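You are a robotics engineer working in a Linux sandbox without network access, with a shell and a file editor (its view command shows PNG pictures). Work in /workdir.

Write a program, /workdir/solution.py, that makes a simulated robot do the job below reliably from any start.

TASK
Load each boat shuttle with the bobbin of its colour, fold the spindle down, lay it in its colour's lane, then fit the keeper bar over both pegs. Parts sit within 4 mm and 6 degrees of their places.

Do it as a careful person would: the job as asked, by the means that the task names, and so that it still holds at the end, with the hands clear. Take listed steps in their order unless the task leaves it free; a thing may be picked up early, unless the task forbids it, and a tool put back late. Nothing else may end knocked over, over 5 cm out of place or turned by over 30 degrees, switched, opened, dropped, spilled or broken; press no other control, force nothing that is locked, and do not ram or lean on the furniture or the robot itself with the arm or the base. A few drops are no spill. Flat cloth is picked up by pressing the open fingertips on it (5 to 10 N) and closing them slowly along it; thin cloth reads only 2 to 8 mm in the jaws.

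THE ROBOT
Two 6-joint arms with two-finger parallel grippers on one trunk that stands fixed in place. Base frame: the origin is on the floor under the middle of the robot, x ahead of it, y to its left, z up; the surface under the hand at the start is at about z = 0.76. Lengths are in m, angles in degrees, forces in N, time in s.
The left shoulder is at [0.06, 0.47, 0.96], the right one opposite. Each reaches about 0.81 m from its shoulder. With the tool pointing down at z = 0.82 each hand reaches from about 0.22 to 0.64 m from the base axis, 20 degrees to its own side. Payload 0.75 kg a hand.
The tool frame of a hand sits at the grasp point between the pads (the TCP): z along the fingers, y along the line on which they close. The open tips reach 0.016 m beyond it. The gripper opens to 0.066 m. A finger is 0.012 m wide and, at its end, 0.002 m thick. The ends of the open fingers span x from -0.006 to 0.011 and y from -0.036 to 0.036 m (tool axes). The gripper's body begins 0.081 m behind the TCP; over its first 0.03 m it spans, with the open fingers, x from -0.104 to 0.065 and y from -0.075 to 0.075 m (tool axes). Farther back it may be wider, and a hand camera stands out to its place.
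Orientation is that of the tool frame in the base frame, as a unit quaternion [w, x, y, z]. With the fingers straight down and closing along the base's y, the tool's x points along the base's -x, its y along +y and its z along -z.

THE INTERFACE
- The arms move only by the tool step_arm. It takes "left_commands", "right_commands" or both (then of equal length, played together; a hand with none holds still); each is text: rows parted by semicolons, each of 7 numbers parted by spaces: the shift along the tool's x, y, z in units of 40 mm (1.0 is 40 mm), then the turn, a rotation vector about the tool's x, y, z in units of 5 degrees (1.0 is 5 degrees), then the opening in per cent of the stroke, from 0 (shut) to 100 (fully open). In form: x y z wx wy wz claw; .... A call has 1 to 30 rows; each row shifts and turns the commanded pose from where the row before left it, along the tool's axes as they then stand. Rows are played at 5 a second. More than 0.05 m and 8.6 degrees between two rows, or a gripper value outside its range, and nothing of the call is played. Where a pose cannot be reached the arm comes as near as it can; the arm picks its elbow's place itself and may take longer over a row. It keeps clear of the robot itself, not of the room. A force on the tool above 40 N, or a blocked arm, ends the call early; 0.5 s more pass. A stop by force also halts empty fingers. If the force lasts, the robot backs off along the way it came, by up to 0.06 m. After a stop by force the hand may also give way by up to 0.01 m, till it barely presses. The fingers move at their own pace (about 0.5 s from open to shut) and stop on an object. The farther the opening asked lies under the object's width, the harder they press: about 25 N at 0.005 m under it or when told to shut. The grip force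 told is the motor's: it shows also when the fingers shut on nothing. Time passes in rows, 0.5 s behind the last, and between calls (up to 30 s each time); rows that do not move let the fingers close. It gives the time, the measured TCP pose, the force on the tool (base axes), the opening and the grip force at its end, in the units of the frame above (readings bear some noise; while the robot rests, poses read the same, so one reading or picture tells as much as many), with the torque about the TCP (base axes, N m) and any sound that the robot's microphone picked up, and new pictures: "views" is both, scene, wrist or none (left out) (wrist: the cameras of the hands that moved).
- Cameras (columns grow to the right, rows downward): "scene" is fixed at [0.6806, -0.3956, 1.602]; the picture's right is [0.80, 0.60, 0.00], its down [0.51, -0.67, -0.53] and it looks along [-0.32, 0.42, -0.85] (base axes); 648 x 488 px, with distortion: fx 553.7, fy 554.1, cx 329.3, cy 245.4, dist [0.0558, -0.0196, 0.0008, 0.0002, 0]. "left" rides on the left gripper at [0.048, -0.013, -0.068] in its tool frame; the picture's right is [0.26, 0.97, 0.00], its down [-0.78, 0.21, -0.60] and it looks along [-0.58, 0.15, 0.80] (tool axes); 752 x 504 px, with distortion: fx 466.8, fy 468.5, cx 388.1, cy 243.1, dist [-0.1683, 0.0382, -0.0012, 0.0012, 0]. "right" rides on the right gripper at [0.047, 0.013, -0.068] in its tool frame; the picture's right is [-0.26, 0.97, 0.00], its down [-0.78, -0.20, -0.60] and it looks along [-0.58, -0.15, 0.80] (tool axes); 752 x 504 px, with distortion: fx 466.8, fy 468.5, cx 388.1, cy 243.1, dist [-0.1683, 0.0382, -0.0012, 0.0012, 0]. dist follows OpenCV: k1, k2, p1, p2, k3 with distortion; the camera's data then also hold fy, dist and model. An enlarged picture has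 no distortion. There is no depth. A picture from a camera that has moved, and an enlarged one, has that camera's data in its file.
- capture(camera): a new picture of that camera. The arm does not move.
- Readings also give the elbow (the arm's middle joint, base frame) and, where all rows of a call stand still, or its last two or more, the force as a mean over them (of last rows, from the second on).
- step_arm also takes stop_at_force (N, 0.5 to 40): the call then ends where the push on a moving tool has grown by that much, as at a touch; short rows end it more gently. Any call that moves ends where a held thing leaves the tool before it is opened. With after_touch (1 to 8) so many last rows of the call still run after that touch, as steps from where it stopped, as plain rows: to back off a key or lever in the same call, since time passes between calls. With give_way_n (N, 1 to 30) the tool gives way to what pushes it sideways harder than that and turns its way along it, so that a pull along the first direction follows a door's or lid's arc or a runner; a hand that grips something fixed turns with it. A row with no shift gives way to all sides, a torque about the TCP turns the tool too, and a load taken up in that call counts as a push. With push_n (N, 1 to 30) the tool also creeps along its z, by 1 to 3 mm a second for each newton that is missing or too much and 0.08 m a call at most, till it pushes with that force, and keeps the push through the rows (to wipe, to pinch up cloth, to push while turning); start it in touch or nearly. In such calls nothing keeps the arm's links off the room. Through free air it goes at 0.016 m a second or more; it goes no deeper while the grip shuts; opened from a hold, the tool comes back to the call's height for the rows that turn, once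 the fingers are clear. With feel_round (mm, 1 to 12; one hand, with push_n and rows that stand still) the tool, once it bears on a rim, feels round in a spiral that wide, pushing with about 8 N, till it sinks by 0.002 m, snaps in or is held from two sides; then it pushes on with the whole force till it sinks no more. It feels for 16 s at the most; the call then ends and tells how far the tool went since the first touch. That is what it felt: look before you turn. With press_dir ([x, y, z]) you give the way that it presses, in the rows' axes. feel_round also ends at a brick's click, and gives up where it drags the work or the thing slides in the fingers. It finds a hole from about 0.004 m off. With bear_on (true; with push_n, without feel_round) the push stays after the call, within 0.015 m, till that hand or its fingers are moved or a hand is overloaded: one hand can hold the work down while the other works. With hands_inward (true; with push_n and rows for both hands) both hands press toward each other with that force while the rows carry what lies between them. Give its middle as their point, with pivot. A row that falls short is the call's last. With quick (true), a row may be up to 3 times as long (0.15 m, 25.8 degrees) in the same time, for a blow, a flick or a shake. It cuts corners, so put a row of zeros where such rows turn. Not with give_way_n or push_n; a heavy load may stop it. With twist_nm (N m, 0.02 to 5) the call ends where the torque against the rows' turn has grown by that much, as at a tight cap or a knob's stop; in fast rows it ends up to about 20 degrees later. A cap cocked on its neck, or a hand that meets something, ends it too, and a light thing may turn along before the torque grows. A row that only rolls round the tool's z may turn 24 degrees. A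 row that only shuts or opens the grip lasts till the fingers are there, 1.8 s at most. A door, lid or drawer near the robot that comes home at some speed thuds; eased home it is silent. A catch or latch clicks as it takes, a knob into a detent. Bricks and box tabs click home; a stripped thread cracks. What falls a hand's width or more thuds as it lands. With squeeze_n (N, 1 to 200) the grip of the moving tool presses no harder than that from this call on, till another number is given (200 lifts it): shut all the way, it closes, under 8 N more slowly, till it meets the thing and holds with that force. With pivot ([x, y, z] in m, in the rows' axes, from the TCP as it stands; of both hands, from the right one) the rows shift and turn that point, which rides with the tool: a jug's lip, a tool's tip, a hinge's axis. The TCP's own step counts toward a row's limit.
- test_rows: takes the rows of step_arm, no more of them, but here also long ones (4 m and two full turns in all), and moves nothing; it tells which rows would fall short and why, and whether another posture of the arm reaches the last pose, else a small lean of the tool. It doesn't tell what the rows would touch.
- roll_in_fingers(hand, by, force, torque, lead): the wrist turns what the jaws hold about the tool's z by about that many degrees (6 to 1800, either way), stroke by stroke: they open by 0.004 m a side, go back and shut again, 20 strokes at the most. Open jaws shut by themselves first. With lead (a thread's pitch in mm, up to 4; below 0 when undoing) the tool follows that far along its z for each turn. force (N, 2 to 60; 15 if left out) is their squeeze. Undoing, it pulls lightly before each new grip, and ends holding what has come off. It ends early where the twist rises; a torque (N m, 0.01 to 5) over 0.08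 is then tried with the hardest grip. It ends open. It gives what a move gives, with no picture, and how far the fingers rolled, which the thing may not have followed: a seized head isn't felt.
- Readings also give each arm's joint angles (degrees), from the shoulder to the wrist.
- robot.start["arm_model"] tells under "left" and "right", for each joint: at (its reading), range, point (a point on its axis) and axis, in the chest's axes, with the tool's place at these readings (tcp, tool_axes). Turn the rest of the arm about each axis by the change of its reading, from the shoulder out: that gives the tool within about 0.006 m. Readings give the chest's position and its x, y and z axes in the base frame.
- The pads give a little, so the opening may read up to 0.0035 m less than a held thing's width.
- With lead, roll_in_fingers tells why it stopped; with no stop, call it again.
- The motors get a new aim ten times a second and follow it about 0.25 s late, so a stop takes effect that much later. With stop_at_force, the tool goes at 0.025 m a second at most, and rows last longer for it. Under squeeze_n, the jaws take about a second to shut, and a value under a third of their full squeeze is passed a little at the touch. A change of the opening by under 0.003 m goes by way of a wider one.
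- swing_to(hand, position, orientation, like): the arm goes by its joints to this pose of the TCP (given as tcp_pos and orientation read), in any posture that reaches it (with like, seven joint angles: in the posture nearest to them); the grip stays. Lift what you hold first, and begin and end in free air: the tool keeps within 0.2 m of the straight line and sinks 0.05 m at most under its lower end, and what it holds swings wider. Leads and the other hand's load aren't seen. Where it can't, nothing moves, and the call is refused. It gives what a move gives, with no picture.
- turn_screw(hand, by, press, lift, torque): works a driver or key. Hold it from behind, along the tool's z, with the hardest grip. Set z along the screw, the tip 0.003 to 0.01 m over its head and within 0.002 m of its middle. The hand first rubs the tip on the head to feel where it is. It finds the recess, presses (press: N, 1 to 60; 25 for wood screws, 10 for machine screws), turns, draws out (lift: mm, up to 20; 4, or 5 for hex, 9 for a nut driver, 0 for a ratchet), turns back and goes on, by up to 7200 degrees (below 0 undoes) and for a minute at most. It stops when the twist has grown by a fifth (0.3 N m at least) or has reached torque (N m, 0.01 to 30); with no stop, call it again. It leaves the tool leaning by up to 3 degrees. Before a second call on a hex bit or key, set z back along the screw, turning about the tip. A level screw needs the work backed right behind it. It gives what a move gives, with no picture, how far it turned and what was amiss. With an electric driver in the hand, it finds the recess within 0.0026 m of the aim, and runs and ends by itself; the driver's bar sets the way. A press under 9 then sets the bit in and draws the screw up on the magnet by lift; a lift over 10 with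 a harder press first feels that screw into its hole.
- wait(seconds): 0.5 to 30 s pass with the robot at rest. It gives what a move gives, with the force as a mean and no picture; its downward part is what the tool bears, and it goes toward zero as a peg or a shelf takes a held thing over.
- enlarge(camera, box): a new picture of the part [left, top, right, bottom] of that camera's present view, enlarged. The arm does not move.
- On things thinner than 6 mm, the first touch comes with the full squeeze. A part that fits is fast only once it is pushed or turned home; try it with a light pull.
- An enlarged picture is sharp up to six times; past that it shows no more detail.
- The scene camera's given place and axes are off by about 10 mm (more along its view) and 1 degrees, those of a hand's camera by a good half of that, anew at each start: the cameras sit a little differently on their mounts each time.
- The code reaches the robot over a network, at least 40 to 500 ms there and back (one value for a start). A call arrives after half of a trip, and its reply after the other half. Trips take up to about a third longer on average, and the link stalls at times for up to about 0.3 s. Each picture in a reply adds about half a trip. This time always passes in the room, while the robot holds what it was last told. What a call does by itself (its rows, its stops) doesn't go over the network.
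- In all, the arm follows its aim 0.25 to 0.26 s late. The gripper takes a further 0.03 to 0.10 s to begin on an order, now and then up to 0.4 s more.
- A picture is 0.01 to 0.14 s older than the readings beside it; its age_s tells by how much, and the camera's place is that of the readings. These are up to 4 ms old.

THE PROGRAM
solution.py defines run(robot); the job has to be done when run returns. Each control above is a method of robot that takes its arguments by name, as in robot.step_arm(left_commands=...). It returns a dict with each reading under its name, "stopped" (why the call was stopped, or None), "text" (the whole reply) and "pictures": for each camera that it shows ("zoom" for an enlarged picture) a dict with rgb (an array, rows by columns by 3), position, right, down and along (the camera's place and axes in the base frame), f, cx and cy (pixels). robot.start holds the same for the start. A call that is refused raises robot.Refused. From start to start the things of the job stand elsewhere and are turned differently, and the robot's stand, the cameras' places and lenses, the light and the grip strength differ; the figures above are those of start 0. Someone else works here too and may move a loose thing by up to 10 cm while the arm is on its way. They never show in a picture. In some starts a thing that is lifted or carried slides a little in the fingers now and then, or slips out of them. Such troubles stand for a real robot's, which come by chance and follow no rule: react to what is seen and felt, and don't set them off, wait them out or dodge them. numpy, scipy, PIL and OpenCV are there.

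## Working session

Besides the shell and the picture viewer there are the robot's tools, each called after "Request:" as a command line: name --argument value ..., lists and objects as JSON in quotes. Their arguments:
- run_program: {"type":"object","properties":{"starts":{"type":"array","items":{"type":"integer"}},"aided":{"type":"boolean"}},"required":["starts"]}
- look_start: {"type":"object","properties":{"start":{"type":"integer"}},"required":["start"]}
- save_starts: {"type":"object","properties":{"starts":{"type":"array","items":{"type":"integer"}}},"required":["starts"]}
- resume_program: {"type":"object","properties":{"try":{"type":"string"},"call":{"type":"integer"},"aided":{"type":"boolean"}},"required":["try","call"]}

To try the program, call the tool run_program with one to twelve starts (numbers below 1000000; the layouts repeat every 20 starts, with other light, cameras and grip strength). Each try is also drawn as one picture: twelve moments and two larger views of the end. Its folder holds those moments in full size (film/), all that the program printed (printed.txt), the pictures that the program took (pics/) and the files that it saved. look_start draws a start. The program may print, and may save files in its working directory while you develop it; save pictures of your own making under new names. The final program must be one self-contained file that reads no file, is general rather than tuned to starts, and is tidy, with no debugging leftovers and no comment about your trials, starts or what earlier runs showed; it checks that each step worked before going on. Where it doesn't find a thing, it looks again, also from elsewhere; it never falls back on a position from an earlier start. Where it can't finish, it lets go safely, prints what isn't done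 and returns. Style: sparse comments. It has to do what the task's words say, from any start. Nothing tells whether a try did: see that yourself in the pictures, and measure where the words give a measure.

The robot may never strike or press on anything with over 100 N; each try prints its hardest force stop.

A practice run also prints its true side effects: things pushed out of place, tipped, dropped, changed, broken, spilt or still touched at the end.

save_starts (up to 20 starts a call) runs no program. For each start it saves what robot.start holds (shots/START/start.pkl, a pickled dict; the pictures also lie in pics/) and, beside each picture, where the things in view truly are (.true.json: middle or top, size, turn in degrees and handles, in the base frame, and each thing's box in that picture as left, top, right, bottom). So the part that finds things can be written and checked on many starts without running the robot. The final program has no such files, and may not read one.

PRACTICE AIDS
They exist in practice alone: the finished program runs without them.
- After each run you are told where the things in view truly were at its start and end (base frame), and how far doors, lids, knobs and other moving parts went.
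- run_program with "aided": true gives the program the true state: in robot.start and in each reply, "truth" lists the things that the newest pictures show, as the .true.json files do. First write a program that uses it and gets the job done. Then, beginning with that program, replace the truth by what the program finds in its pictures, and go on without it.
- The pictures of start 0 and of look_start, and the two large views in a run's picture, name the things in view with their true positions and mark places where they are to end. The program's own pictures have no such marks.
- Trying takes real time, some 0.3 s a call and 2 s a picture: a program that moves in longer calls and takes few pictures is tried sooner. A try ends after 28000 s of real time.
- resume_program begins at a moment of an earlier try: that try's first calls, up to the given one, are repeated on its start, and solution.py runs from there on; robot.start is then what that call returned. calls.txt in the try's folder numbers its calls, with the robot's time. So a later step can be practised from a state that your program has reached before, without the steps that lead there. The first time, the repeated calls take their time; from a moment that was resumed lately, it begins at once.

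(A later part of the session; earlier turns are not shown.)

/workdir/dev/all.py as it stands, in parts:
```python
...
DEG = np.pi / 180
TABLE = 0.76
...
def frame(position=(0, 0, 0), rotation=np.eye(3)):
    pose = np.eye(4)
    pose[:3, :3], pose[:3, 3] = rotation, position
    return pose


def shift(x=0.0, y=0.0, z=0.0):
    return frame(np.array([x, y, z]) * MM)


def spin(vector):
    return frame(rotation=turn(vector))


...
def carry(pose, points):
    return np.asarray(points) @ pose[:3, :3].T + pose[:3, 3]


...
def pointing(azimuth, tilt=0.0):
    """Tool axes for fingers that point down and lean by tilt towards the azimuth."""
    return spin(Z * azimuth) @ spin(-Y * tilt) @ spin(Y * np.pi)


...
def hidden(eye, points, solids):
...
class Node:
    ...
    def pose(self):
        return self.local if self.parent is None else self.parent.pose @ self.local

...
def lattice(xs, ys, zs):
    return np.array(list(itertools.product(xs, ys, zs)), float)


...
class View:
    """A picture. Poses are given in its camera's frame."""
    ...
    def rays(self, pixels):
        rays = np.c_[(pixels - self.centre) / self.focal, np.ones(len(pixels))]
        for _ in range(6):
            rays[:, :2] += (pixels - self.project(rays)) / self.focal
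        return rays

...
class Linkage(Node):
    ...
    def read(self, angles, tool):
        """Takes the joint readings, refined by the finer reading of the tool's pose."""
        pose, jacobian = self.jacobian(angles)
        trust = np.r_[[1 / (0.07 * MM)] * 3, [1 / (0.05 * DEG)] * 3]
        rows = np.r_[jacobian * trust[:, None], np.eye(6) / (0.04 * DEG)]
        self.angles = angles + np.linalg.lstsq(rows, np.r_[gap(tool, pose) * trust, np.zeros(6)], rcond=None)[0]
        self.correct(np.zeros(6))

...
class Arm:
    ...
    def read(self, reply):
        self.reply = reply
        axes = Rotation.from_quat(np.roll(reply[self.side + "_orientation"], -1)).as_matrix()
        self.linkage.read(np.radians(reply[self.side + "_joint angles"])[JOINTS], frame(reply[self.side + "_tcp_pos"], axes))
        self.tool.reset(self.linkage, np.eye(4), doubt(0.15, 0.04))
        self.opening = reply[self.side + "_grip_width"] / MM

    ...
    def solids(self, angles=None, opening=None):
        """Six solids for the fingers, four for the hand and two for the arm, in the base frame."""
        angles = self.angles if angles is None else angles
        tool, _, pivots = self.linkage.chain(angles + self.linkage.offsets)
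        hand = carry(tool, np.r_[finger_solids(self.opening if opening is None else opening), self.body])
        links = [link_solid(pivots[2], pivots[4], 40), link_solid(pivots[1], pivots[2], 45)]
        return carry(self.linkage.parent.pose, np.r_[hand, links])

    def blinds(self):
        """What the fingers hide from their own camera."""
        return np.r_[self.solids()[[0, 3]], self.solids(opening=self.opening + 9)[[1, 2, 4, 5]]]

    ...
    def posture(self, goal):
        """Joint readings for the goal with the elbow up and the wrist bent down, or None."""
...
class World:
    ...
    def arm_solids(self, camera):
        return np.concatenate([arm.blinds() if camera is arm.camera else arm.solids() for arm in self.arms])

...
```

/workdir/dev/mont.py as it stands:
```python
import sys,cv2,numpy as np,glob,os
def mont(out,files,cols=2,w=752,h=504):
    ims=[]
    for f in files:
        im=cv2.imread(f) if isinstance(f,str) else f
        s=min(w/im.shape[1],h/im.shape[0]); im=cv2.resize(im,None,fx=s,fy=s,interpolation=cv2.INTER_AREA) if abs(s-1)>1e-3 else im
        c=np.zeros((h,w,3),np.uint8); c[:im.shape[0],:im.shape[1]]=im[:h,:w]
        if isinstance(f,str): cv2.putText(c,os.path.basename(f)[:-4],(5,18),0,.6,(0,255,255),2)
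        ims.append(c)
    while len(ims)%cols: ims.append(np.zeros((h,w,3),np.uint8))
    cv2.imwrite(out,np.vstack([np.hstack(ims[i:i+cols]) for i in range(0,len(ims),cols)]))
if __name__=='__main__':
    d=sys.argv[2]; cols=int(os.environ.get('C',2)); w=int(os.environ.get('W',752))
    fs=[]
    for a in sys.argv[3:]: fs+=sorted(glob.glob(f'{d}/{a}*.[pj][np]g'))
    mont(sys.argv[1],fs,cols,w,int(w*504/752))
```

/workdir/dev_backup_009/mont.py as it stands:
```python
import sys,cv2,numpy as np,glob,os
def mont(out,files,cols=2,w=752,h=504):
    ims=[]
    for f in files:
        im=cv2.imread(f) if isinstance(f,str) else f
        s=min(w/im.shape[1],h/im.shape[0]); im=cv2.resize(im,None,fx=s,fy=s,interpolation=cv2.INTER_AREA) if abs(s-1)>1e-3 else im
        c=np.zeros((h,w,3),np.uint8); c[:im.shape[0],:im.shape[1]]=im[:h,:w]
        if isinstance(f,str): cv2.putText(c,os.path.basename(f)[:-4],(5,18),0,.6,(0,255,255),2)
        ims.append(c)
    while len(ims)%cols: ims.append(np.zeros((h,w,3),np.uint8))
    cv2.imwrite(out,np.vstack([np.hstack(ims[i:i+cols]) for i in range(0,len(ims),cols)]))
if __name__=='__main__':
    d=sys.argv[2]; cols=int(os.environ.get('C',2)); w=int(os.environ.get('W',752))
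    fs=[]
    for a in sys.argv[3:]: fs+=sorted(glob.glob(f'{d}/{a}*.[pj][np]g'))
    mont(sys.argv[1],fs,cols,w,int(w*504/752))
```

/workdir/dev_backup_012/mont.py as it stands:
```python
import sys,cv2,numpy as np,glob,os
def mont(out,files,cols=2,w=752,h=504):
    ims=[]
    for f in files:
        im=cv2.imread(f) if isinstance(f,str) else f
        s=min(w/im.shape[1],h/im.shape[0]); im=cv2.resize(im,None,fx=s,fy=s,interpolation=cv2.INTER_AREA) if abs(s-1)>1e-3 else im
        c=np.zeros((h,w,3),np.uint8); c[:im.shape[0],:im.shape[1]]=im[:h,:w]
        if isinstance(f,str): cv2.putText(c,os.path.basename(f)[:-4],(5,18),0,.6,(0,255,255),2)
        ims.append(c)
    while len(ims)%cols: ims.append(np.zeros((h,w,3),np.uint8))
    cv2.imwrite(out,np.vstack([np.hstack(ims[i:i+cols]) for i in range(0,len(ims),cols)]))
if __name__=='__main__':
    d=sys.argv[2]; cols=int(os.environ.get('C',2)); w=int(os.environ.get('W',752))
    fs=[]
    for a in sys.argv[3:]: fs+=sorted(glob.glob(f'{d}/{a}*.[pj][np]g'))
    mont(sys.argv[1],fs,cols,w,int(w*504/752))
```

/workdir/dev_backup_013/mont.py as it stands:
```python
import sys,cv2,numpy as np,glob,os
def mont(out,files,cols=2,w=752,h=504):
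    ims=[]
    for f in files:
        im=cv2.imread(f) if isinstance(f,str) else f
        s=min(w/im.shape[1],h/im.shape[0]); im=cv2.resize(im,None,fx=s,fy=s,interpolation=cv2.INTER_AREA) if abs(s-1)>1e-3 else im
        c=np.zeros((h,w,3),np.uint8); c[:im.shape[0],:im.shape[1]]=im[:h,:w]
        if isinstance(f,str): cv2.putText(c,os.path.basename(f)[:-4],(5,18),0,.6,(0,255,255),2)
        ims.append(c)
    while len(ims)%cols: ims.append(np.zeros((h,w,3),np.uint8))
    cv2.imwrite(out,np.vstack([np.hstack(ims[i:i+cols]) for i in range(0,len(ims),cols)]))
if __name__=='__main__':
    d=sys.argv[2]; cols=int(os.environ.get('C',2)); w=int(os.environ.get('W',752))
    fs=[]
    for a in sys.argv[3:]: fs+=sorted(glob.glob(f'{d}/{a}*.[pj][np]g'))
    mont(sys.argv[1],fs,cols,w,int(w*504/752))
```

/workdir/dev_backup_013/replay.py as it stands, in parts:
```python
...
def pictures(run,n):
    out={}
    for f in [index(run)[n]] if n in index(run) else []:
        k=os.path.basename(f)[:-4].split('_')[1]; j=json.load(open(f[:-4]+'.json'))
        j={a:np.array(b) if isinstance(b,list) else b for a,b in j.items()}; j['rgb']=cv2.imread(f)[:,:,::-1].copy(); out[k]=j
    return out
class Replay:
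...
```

View /workdir/v/a.png

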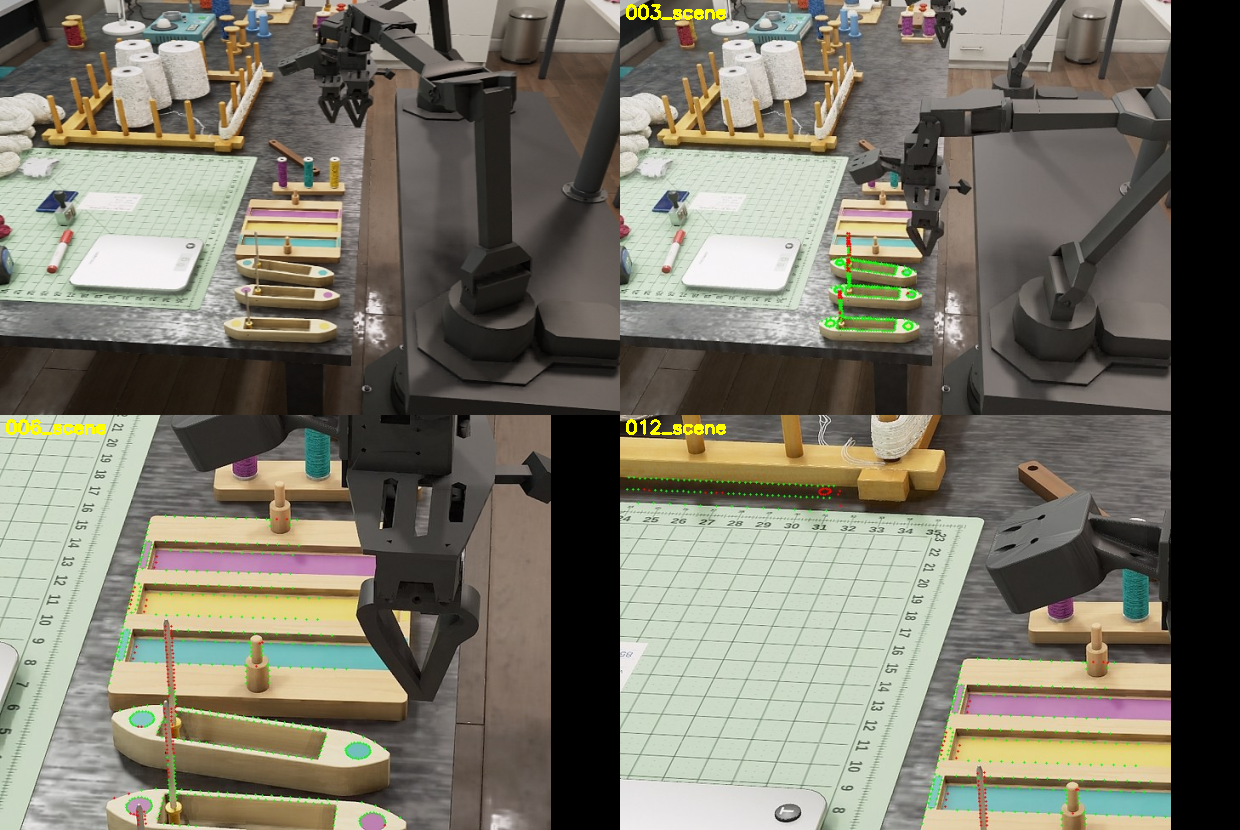

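```bash
cd /workdir; cat > dev/t13.py <<'E'
from lib import *
from replay import Replay
field=lattice(np.linspace(.28,.56,8),np.linspace(-.32,.5,22),(TABLE+.03,))
opts=[(.22,0,.28),(.15,0,.28),(.15,0,.2),(.22,0,.2),(.22,0,.38),(.15,0,.38),(.22,-45,.28),(.22,-75,.28),(.22,-90,.28),(.16,-60,.28),(.22,30,.28),(.16,45,.28),(.16,80,.28)]; print(opts)
seen=set()
for d in sorted(glob.glob('/workdir/runs/01[1-9]_*')):
    k=d.split('start')[1]
    if k in seen or not os.path.exists(d+'/rec.pkl'): continue
    seen.add(k); w=World(Replay(os.path.basename(d))); eye=w.scene_camera.pose[:3,3]; out=[]
    for arm in w.arms:
        sh=arm.linkage.pivots[1]; r=[]
        for radius,swing,height in opts:
            T=frame((sh[0],sh[1],TABLE+height))@spin(Z*swing*DEG*np.sign(sh[1]))@shift(radius*1000)@pointing(0); q=arm.posture(T)
            r.append(-1 if q is None else int(hidden(eye,field,arm.solids(q)).sum()))
        out.append(r)
    if out[0][0] or out[1][0]: print(k,eye,*[r if max(r) else 0 for r in out])
print(out)
E
python3 dev/t13.py
```

```text
[(0.22, 0, 0.28), (0.15, 0, 0.28), (0.15, 0, 0.2), (0.22, 0, 0.2), (0.22, 0, 0.38), (0.15, 0, 0.38), (0.22, -45, 0.28), (0.22, -75, 0.28), (0.22, -90, 0.28), (0.16, -60, 0.28), (0.22, 30, 0.28), (0.16, 45, 0.28), (0.16, 80, 0.28)]
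43 [0.25 1.16 1.57] [70, 27, 20, 73, 22, 0, 7, 0, 0, 0, 64, 5, 0] 0
[[0, 0, 0, 0, 0, 0, 0, 0, 0, 0, 0, 0, 0], [0, 0, 0, 0, 0, 0, 0, 0, 0, 0, 0, 0, 0]]
```

```bash
cd /workdir; grep -n -E 'LET GO' runs/015_start41/log.txt; awk '/LET GO/{f=1} f' runs/015_start41/log.txt | cut -c1-200 | head -120
```

```text
256:304   549 LET GO Bar [ 0.4  -0.01  0.89]
304   549 LET GO Bar [ 0.4  -0.01  0.89]
307   555   pic scene  MISS:ba
308   558   pic right  MISS:ba
308   558 SETBACK set_down the bar slipped out of the fingers
308   558 recover
311   566   pic scene ra[146/179 x8 0.7mm 0.1d] yesh[126/126 x5 0.4mm 0.6d] tesh[99/126 x13 3.0mm 1.2d] push[126/126 x11 0.7mm 0.7d] yebo[26/34 x2 0.3mm 0.0d] pubo[26/36 x6 0.6mm 0.1d] ba[117/130 x2NE
311   566 fit_bar
312   566   pic scene ra[128/155 x3 0.3mm 0.1d] ba[111/130 x8 14.4mm 7.4d]
312   566 pick left bar rack
314   578   pic scene ba[101/121 x1 1.3mm 2.2d]
315   580   pic left ba[55/60 x26!72 4.5mm 7.9d]W
317   582   pic scene ba[107/121 x1 1.9mm 0.3d]
318   584   pic left ba[55/61 x1 0.3mm 0.4d]
320   587   pic left ba[62/67 x7 2.0mm 0.4d]
323   591   settle 3 [-2.83  1.65 -3.18]
324   592   grip (0,) -> 18.7 28.1 tilt 22 q [ 45.  58.  49.  23.  73. -36.]
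326   594   pic left  hid:ba
328   601   pic scene ra[127/153 x1 0.2mm 0.0d] ba[66/70 x1 1.6mm 0.9d]
329   603   pic left ra[16/23 x16 3.7mm 1.4d] hid:ba
331   605   pic scene ra[121/148 x1 0.2mm 0.1d] ba[62/69 x0 0.2mm 0.1d]
332   607   pic left  hid:ra hid:ba
335   610   settle 3 [-0.32 -0.62  0.97 -0.33 -0.76 -0.31]
336   612 height 14 [ 1.21 -0.07  5.44  1.28  0.79  2.19] [-3.5, 3.5, 0.1]
337   613 height 0.5 [1.57 0.38 1.72 1.66 1.46 2.36] [2.8, -0.6, 2.6]
338   613   pic scene ra[112/137 x1 0.2mm 0.0d] ba[60/75 x4!130 5.0mm 5.4d]
339   616   grip (29,) -> 29.1 0.0 tilt 19 q [ 46.  35.  90. -19.  43.  52.]
341   619   pic left ra[20/22 x2 0.8mm 0.4d] ba[23/30 x8 6.4mm 2.3d]
342   619   pic scene ra[120/151 x0 0.1mm 0.0d] ba[65/75 x1!62 3.0mm 2.3d]
342   619 bar [ 5.65 -0.38 -4.42 -0.63 -4.92  0.98]
342   619 fit_bar
343   619   pic scene ra[119/145 x0 0.1mm 0.0d] ba[65/75 x0 1.3mm 0.7d]
343   619 pick left bar rack
346   632   pic scene ba[69/79 x1 1.4mm 0.9d]
347   635   pic left ba[38/52 x20 7.0mm 1.7d]
349   638   pic left ba[51/55 x8!81 18.6mm 4.8d]
351   641   settle 2 [ 0.07 -0.36 -0.1 ]
352   642   grip (0,) -> 19.1 27.7 tilt 3 q [  42.   40.   76.   -2.   63. -142.]
354   645   pic left  hid:ba
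357   657   pic scene ra[128/153 x1 0.7mm 0.3d] ba[61/66 x21 10.2mm 3.4d]
358   659   pic left  hid:ra hid:ba
360   660   pic scene ra[120/150 x0 0.3mm 0.0d] ba[61/65 x3 2.4mm 1.5d]
361   662   pic left  hid:ra hid:ba
363   665   settle 2 [-0.12  0.08 -1.23 -0.17 -0.36  0.01]
364   666 height 14 [-0.43 -0.31  1.83 -0.39  0.13  4.13] [-7.3, 6.4, 4.0]
365   668 height 0.5 [ 2.31 -2.59 17.4   2.37 -2.33 14.55] [-1.8, 2.4, 21.1]
365   668 SETBACK fit_bar the bar does not slide over the pegs
365   668 recover
368   676   pic scene ra[166/181 x11 0.7mm 0.1d] yesh[125/126 x5 0.6mm 0.6d] tesh[123/126 x9 0.8mm 1.3d] push[125/126 x6 0.6mm 0.6d] yebo[25/32 x1 0.4mm 0.0d] tebo[25/32 x3 0.7mm 0.1d] pubo[26/36 x3 0
368   676 fit_bar
369   676   pic scene ra[143/175 x0 0.2mm 0.0d]
371   683   pic scene ra[135/154 x2 0.9mm 0.1d] ba[58/64 x1!137 1.1mm 2.0d]
372   685   pic left  hid:ra hid:ba
374   687   pic scene ra[123/147 x1 0.5mm 0.1d] ba[60/66 x2 2.2mm 1.8d]
375   689   pic left  hid:ra hid:ba
377   691   settle 2 [-0.21 -0.42  1.12 -0.14 -0.36 -2.66]
378   692 height 14 [ 0.64 -1.06  5.31  0.68 -1.01  2.48] [-6.1, 6.0, 2.8]
379   694 height 0.5 [ 2.01 -2.64 18.53  2.06 -2.61 15.46] [-3.9, 2.6, 21.2]
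379   694 SETBACK fit_bar the bar does not slide over the pegs
379   694 recover
382   702   pic scene ra[167/181 x11 0.7mm 0.1d] yesh[125/126 x4 0.5mm 0.6d] tesh[124/126 x9 2.4mm 1.2d] push[125/126 x6 0.6mm 0.6d] yebo[25/32 x2 0.4mm 0.0d] tebo[25/32 x1 0.4mm 0.1d] pubo[26/36 x4 0
382   702 fit_bar
383   702   pic scene ra[143/175 x0 0.1mm 0.0d]
385   709   pic scene ra[126/154 x0 0.1mm 0.0d] ba[62/69 x3!413 4.3mm 1.9d]
386   711   pic left  hid:ra hid:ba
388   713   pic scene ra[131/148 x1 0.8mm 0.1d] ba[62/69 x2 1.1mm 0.9d]
389   715   pic left  hid:ra hid:ba
394   720   settle 5 [-0.31  0.44 -0.5  -0.28  0.57 -2.02]
395   722 height 14 [ 1.04 -1.12  5.55  1.02 -1.46  4.45] [-7.3, 6.5, 4.9]
395   722 SETBACK fit_bar the bar does not slide over the pegs
395   722 recover
398   729   pic scene ra[167/181 x10 0.6mm 0.1d] yesh[125/126 x4 0.5mm 0.6d] tesh[114/126 x7 0.5mm 1.4d] push[125/126 x6 0.6mm 0.6d] yebo[26/33 x2 0.4mm 0.0d] tebo[25/32 x1 0.3mm 0.1d] pubo[26/36 x3 0
398   729 fit_bar
399   729   pic scene ra[150/176 x1 0.5mm 0.1d]
401   736   pic scene ra[136/156 x1 0.7mm 0.1d] ba[63/70 x19 2.2mm 0.5d]
402   738   pic left  hid:ra hid:ba
404   740   pic scene ra[122/149 x0 0.2mm 0.0d] ba[60/69 x9 1.0mm 0.2d]
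405   743   pic left  hid:ra hid:ba
407   745   settle 2 [-0.08 -0.2  -0.44 -0.11 -0.51  0.03]
408   746 height 14 [ 1.12 -1.62  2.61  1.18 -0.92  4.3 ] [-6.7, 6.8, 2.9]
409   748 height 0.5 [ 3.47 -3.1  18.36  3.52 -3.24 14.74] [-4.1, 3.4, 21.8]
409   748 SETBACK fit_bar the bar does not slide over the pegs
409   748 recover
412   756   pic scene ra[165/181 x11 0.7mm 0.1d] yesh[125/126 x4 0.5mm 0.6d] tesh[119/126 x12 4.2mm 2.0d] push[125/126 x6 0.6mm 0.6d] yebo[25/32 x1 0.3mm 0.0d] tebo[25/32 x1 0.3mm 0.1d] pubo[26/36 x5 
412   756 set_down left bar
414   764   pic scene ba[115/124 x1!37 3.7mm 0.7d]
415   766   pic left  hid:ba
418   770   grip (29,) -> 28.7 0.0 tilt 5 q [ 40.  26. 104.   5.  47. -44.]
419   772 survey
421   775   pic scene ra[158/174 x10 0.7mm 0.1d] yesh[124/125 x4 0.5mm 0.6d] tesh[48/58 x3 0.7mm 1.7d] push[125/126 x6 0.6mm 0.6d] yebo[25/32 x1 0.3mm 0.0d] pubo[26/36 x4 0.6mm 0.0d] ba[121/134 x0 1.1
422   775   pic scene ra[130/166 x1 0.2mm 0.0d] yesh[126/126 x3 0.4mm 0.1d] tesh[58/60 x3 0.6mm 0.2d] push[124/125 x2 0.2mm 0.2d]
423   775   pic scene ra[147/169 x1 0.6mm 0.1d] yebo[25/32 x5 0.4mm 0.1d] pubo[27/36 x3 0.2mm 0.1d] ba[128/134 x1 0.2mm 0.3d] hid:tebo
424   775   pic scene  hid:tebo
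425   775   pic scene  hid:tebo
426   775   pic scene  hid:tebo
428   787   pic left tebo[31/35 x10 0.9mm 0.0d]
428   787 END cpu 159 pics 210
```

```bash
cd /workdir; C=3 W=620 python3 dev/mont.py v/a.png runs/015_start41/ov 331 332 338 342 360 361
```

```text
(no output)
```

View /workdir/v/a.png

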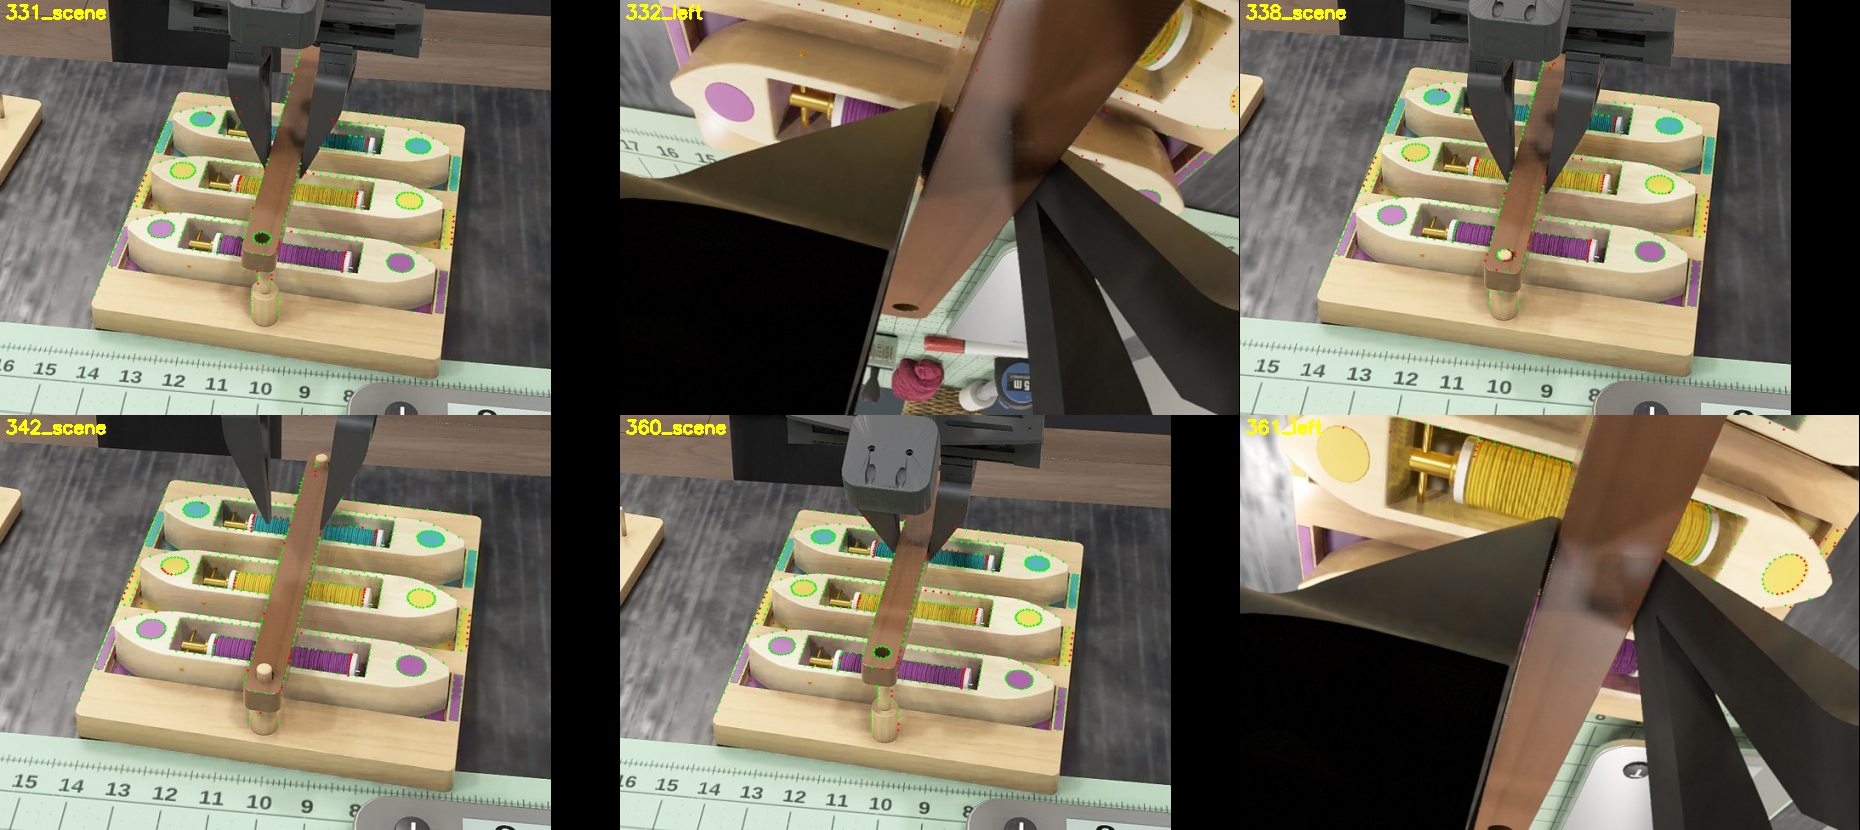

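```bash
cd /workdir; grep -h -A9 -E 'grip \(0,\) -> 1[89]' runs/01[34]_*/log.txt | grep -E 'pic left' | grep -E 'ba' | grep -c 'hid:ba';  grep -h -A9 -E 'grip \(0,\) -> 1[89]' runs/01[34]_*/log.txt | grep -E 'pic left' | grep -c 'ba\['; cat > dev/t15.py <<'E'
# blinds over hand pictures: t15.py RUN n n ...
from lib import *
from replay import Replay,pictures
ims=[]
for arg in sys.argv[1:]:
    RUN,n=arg.split(':'); n=int(n); R=Replay(RUN); w=World(R)
    for a in w.arms: a.read(R.rec[n][2])
    (k,pic),=pictures(RUN,n).items(); arm=w.arms[k=='right']
    v=View(pic,arm.camera,w.arm_solids(arm.camera)); im=np.ascontiguousarray((v.rgb**.45*255).astype('u1')[:,:,::-1])
    px=lattice(range(0,752,3),range(0,504,3),(0,))[:,:2]; m=hidden(arm.camera.pose[:3,3],carry(arm.camera.pose,v.rays(px)*3),arm.blinds()).reshape(251,168).T.astype('u1')
    c,_=cv2.findContours(cv2.resize(m,(753,504),interpolation=0),cv2.RETR_LIST,cv2.CHAIN_APPROX_SIMPLE); cv2.drawContours(im,c,-1,(255,255,0),1); cv2.putText(im,'%s %.0f'%(arg,arm.opening),(5,20),0,.6,(0,255,255),2)
    ims.append(im)
mont('/workdir/v/a.png',ims,3,620,415)
E
for r in 014_start19 014_start38 014_start39 014_start40; do awk '/fit_bar/{f=1} f' runs/$r/log.txt | grep -A4 'grip (0' | grep 'pic left' | tail -1 | cut -c1-100; done; grep -h -B1 -A1 'grip (0,) -> 3' runs/014_start19/log.txt | head -3 | cut -c1-100
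```

```text
0
66
284   552   pic left ra[37/49 x2 0.3mm 0.2d] ba[61/68 x4 2.5mm 0.5d]
270   452   pic left ra[28/35 x6 0.7mm 0.2d] ba[23/27 x3 0.5mm 0.5d]
294   473   pic left ra[17/24 x0 0.5mm 0.1d] ba[37/42 x28 1.0mm 1.1d]
292   517   pic left ra[20/26 x3 0.6mm 0.2d] ba[57/63 x2 0.3mm 0.2d]
178   348   settle 2 [-0.35  0.77  0.16]
179   350   grip (0,) -> 35.1 33.3 tilt 10 q [ 39.  24. 114. -11.  36.  49.]
181   353   pic left tesh[100/123 x1 0.8mm 0.8d]
```

```bash
cd /workdir; python3 dev/t15.py 015_start41:332 015_start41:361 014_start19:284 014_start38:270 014_start39:294 014_start19:181
```

```text
(no output)
```

View /workdir/v/a.png

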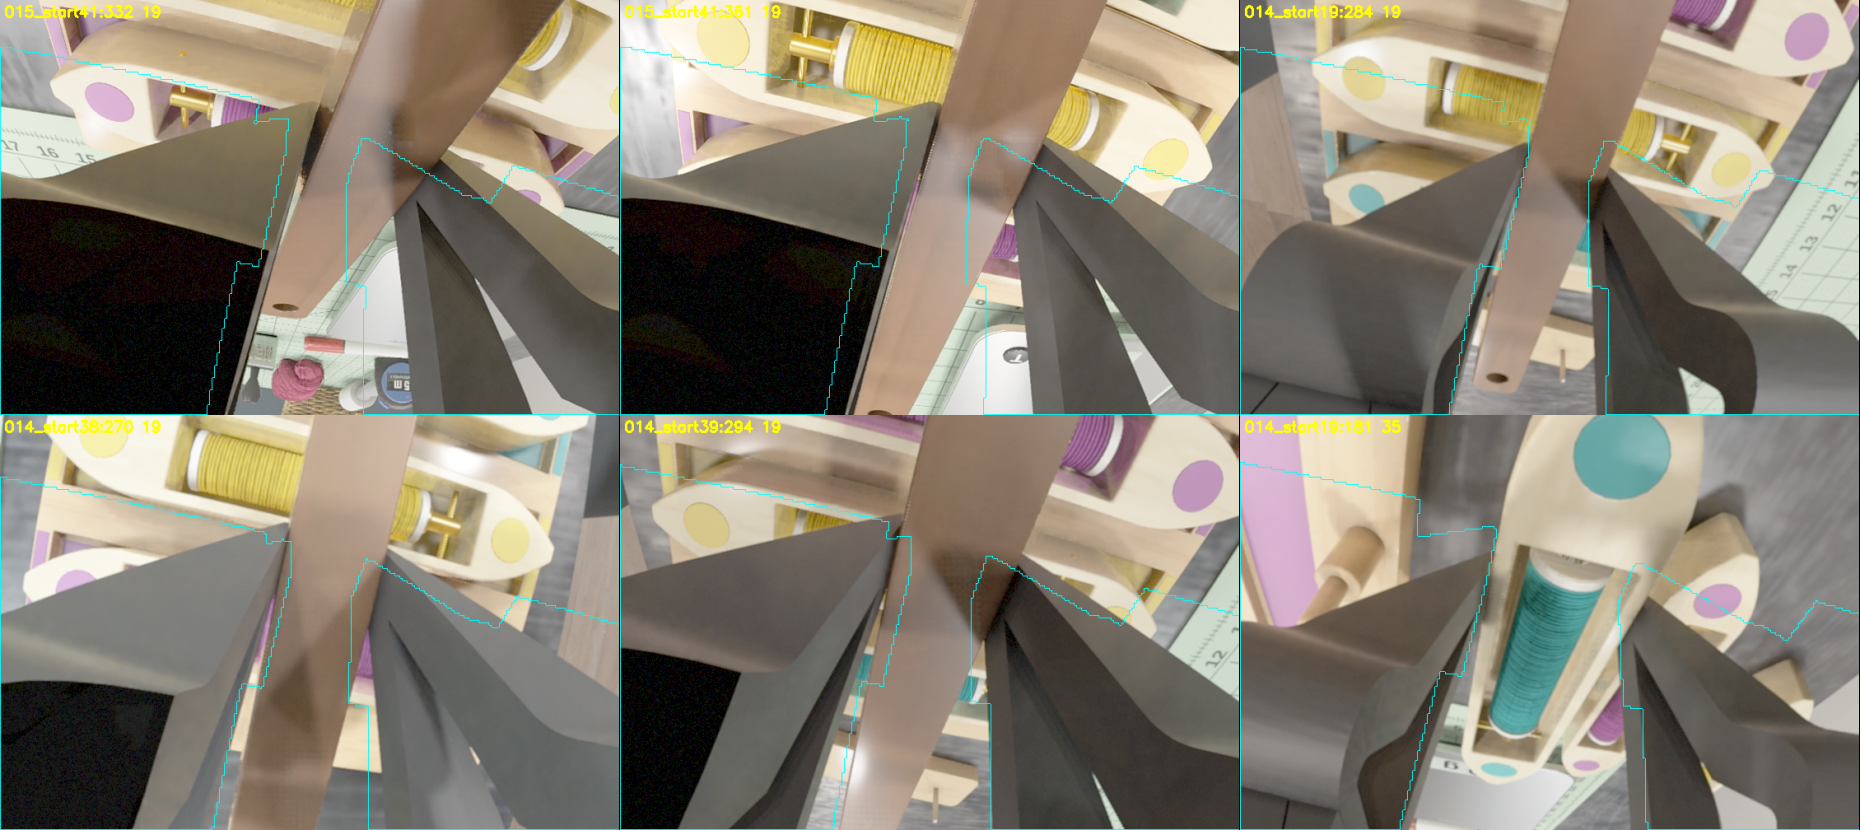

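```bash
cd /workdir; df -h . | tail -1; du -sh runs; awk '/LET GO/{f=1} f' runs/015_start50/log.txt | grep -v -E 'settle|stage' | cut -c1-170 | head -90
```

```text
/dev/vda        252G  8.6G   73G  11% /
6.0G	runs
198   304 LET GO Shuttle [0.51 0.27 0.89]
201   308   pic scene ra[255/265 x0 0.5mm 0.1d] hid:tesh
202   310   pic left ra[48/51 x4 0.4mm 0.2d] hid:tesh
202   310 SETBACK lay the teal shuttle slipped out of the fingers
202   310 recover
205   316 OVERTURNED teal shuttle 1
205   316   pic scene ra[342/374 x9 0.8mm 0.1d] yesh[126/126 x9 0.6mm 0.1d] tesh[74/78 x1NEW 1.2mm 2.6d] push[123/126 x0!254 3.4mm 0.3d] yebo[53/66 x1 0.2mm 0.2d] pubo[73
205   316 lay teal
206   316   pic scene ra[354/374 x1 0.5mm 0.0d]
207   316   pic scene tesh[47/51 x12 2.9mm 0.1d]
207   316 turn_up teal shuttle
207   316 pick left teal shuttle teal shuttle
209   325   pic scene tesh[25/31 x1 3.5mm 2.2d]
210   327   pic left tesh[48/60 x22 3.9mm 0.9d]
212   330   pic left  MISS:tesh
216   337   grip (0,) -> 25.3 27.1 tilt 1 q [11. 35. 90.  2. 57. 12.]
218   340   pic left  MISS:tesh
218   340 set_down left teal shuttle
221   354   pic scene  MISS:tesh
222   355   pic left  MISS:tesh
225   359   grip (35,) -> 35.3 0.7 tilt 46 q [ -4.  37. 102.  57.  62. 135.]
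229   369 OVERTURNED teal shuttle 2
229   369   pic scene tesh[57/59 x2NEW 5.9mm 1.6d] push[126/126 x15!11466 23.0mm 1.8d]
229   369 turn_up teal shuttle
229   369 pick left teal shuttle teal shuttle
231   377   pic scene tesh[68/69 x6 0.5mm 0.4d]
232   378   pic left tesh[41/44 x4 1.4mm 0.5d]
234   381   pic left tesh[45/46 x1 0.3mm 0.1d]
238   386   grip (0,) -> 35.0 27.3 tilt 11 q [ 17.  25. 110.  -4.  36.  18.]
240   388   pic left  hid:tesh
240   388 set_down left teal shuttle
240   388 SETBACK set_down there is no room to set the teal shuttle down
240   388 recover
243   395   pic scene ra[343/374 x9 0.8mm 0.1d] yesh[126/126 x8 0.6mm 0.0d] tesh[51/60 x1 2.2mm 0.8d] push[126/126 x3 0.5mm 0.1d] yebo[55/66 x1 0.3mm 0.2d] pubo[68/78 x5 
243   395 lay teal
244   395   pic scene ra[354/374 x1 0.5mm 0.0d]
244   395 turn_up teal shuttle
244   395 set_down left teal shuttle
244   395 SETBACK set_down there is no room to set the teal shuttle down
244   395 recover
245   395   pic scene ra[342/374 x8 0.8mm 0.1d] yesh[126/126 x7 0.6mm 0.0d] tesh[45/56 x9 1.3mm 0.9d] push[126/126 x2 0.4mm 0.1d] yebo[56/66 x1 0.2mm 0.2d] pubo[68/79 x3 
245   395 lay teal
246   395   pic scene ra[354/374 x2 0.5mm 0.0d]
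246   395 turn_up teal shuttle
246   395 set_down left teal shuttle
246   395 SETBACK set_down there is no room to set the teal shuttle down
246   395 recover
247   395   pic scene ra[342/374 x8 0.8mm 0.1d] yesh[126/126 x6 0.6mm 0.0d] tesh[45/56 x4 0.9mm 0.9d] push[126/126 x1 0.3mm 0.0d] yebo[55/66 x1 0.2mm 0.2d] pubo[69/79 x2 
247   395 lay teal
248   395   pic scene ra[352/374 x2 0.5mm 0.0d]
248   395 turn_up teal shuttle
248   395 set_down left teal shuttle
248   395 SETBACK set_down there is no room to set the teal shuttle down
248   395 recover
249   395   pic scene ra[343/374 x7 0.7mm 0.1d] yesh[126/126 x5 0.5mm 0.0d] tesh[43/56 x2 0.7mm 0.8d] push[126/126 x1 0.3mm 0.0d] yebo[57/66 x1 0.2mm 0.2d] pubo[70/79 x2 
249   395 lay teal
250   395   pic scene ra[351/374 x2 0.6mm 0.0d]
250   395 turn_up teal shuttle
250   395 set_down left teal shuttle
250   395 SETBACK set_down there is no room to set the teal shuttle down
250   395 recover
251   395   pic scene ra[344/374 x7 0.7mm 0.1d] yesh[126/126 x5 0.5mm 0.0d] tesh[44/56 x2 0.6mm 0.7d] push[126/126 x1 0.2mm 0.0d] yebo[55/66 x0 0.2mm 0.1d] pubo[71/79 x2 
251   395 set_down left teal shuttle
253   408   pic scene tesh[54/54 x7 1.3mm 0.6d]
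254   410   pic left  hid:tesh
257   414   grip (45,) -> 45.2 0.1 tilt 10 q [ 17.  23. 115.  -3.  34.  18.]
258   415 lay purple
259   415   pic scene ra[349/371 x2 0.5mm 0.0d]
260   415   pic scene push[125/126 x9 0.5mm 0.1d]
260   415 pick left purple shuttle rack
262   419   pic scene push[94/95 x6 0.4mm 0.1d]
263   420   pic left push[109/110 x3 0.4mm 0.1d]
265   423   pic left push[106/125 x3 0.4mm 0.1d]
266   425   grip (0,) -> 35.1 26.9 tilt 10 q [  7.  22. 119.  -2.  32.  14.]
268   427   pic left push[86/114 x1 0.9mm 0.6d]
270   432   pic scene ra[273/286 x2 0.4mm 0.0d] push[79/79 x1!186 4.1mm 4.8d]
271   433   pic left ra[32/32 x3 0.4mm 0.1d] push[100/121 x5 1.7mm 0.9d]
273   436   pic scene ra[230/242 x1 0.3mm 0.0d] push[86/89 x4 1.4mm 0.4d]
274   437   pic left push[95/117 x4 0.6mm 0.2d] hid:ra
280   445   pic scene ra[239/252 x2 0.2mm 0.1d] push[80/82 x1 1.0mm 0.7d]
280   445 held [ 0.19  0.83  0.06 -0.31  0.22 -0.06]
281   448   grip (45,) -> 45.1 0.1 tilt 14 q [ 40.  24. 113. -15.  37.  53.]
283   450   pic left ra[69/70 x9 0.9mm 0.0d] push[98/102 x1 1.1mm 0.6d]
284   450   pic scene ra[272/288 x2 0.2mm 0.1d] push[123/123 x4 0.4mm 0.7d]
284   450 laid [ 0.22  0.93 -0.29  0.19  0.23 -0.14]
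284   450 lay yellow
285   450   pic scene ra[274/290 x1 0.2mm 0.1d]
286   450   pic scene yesh[126/126 x1 0.1mm 0.1d]
286   450 pick left yellow shuttle rack
288   456   pic scene yesh[71/71 x1 0.1mm 0.1d]
```

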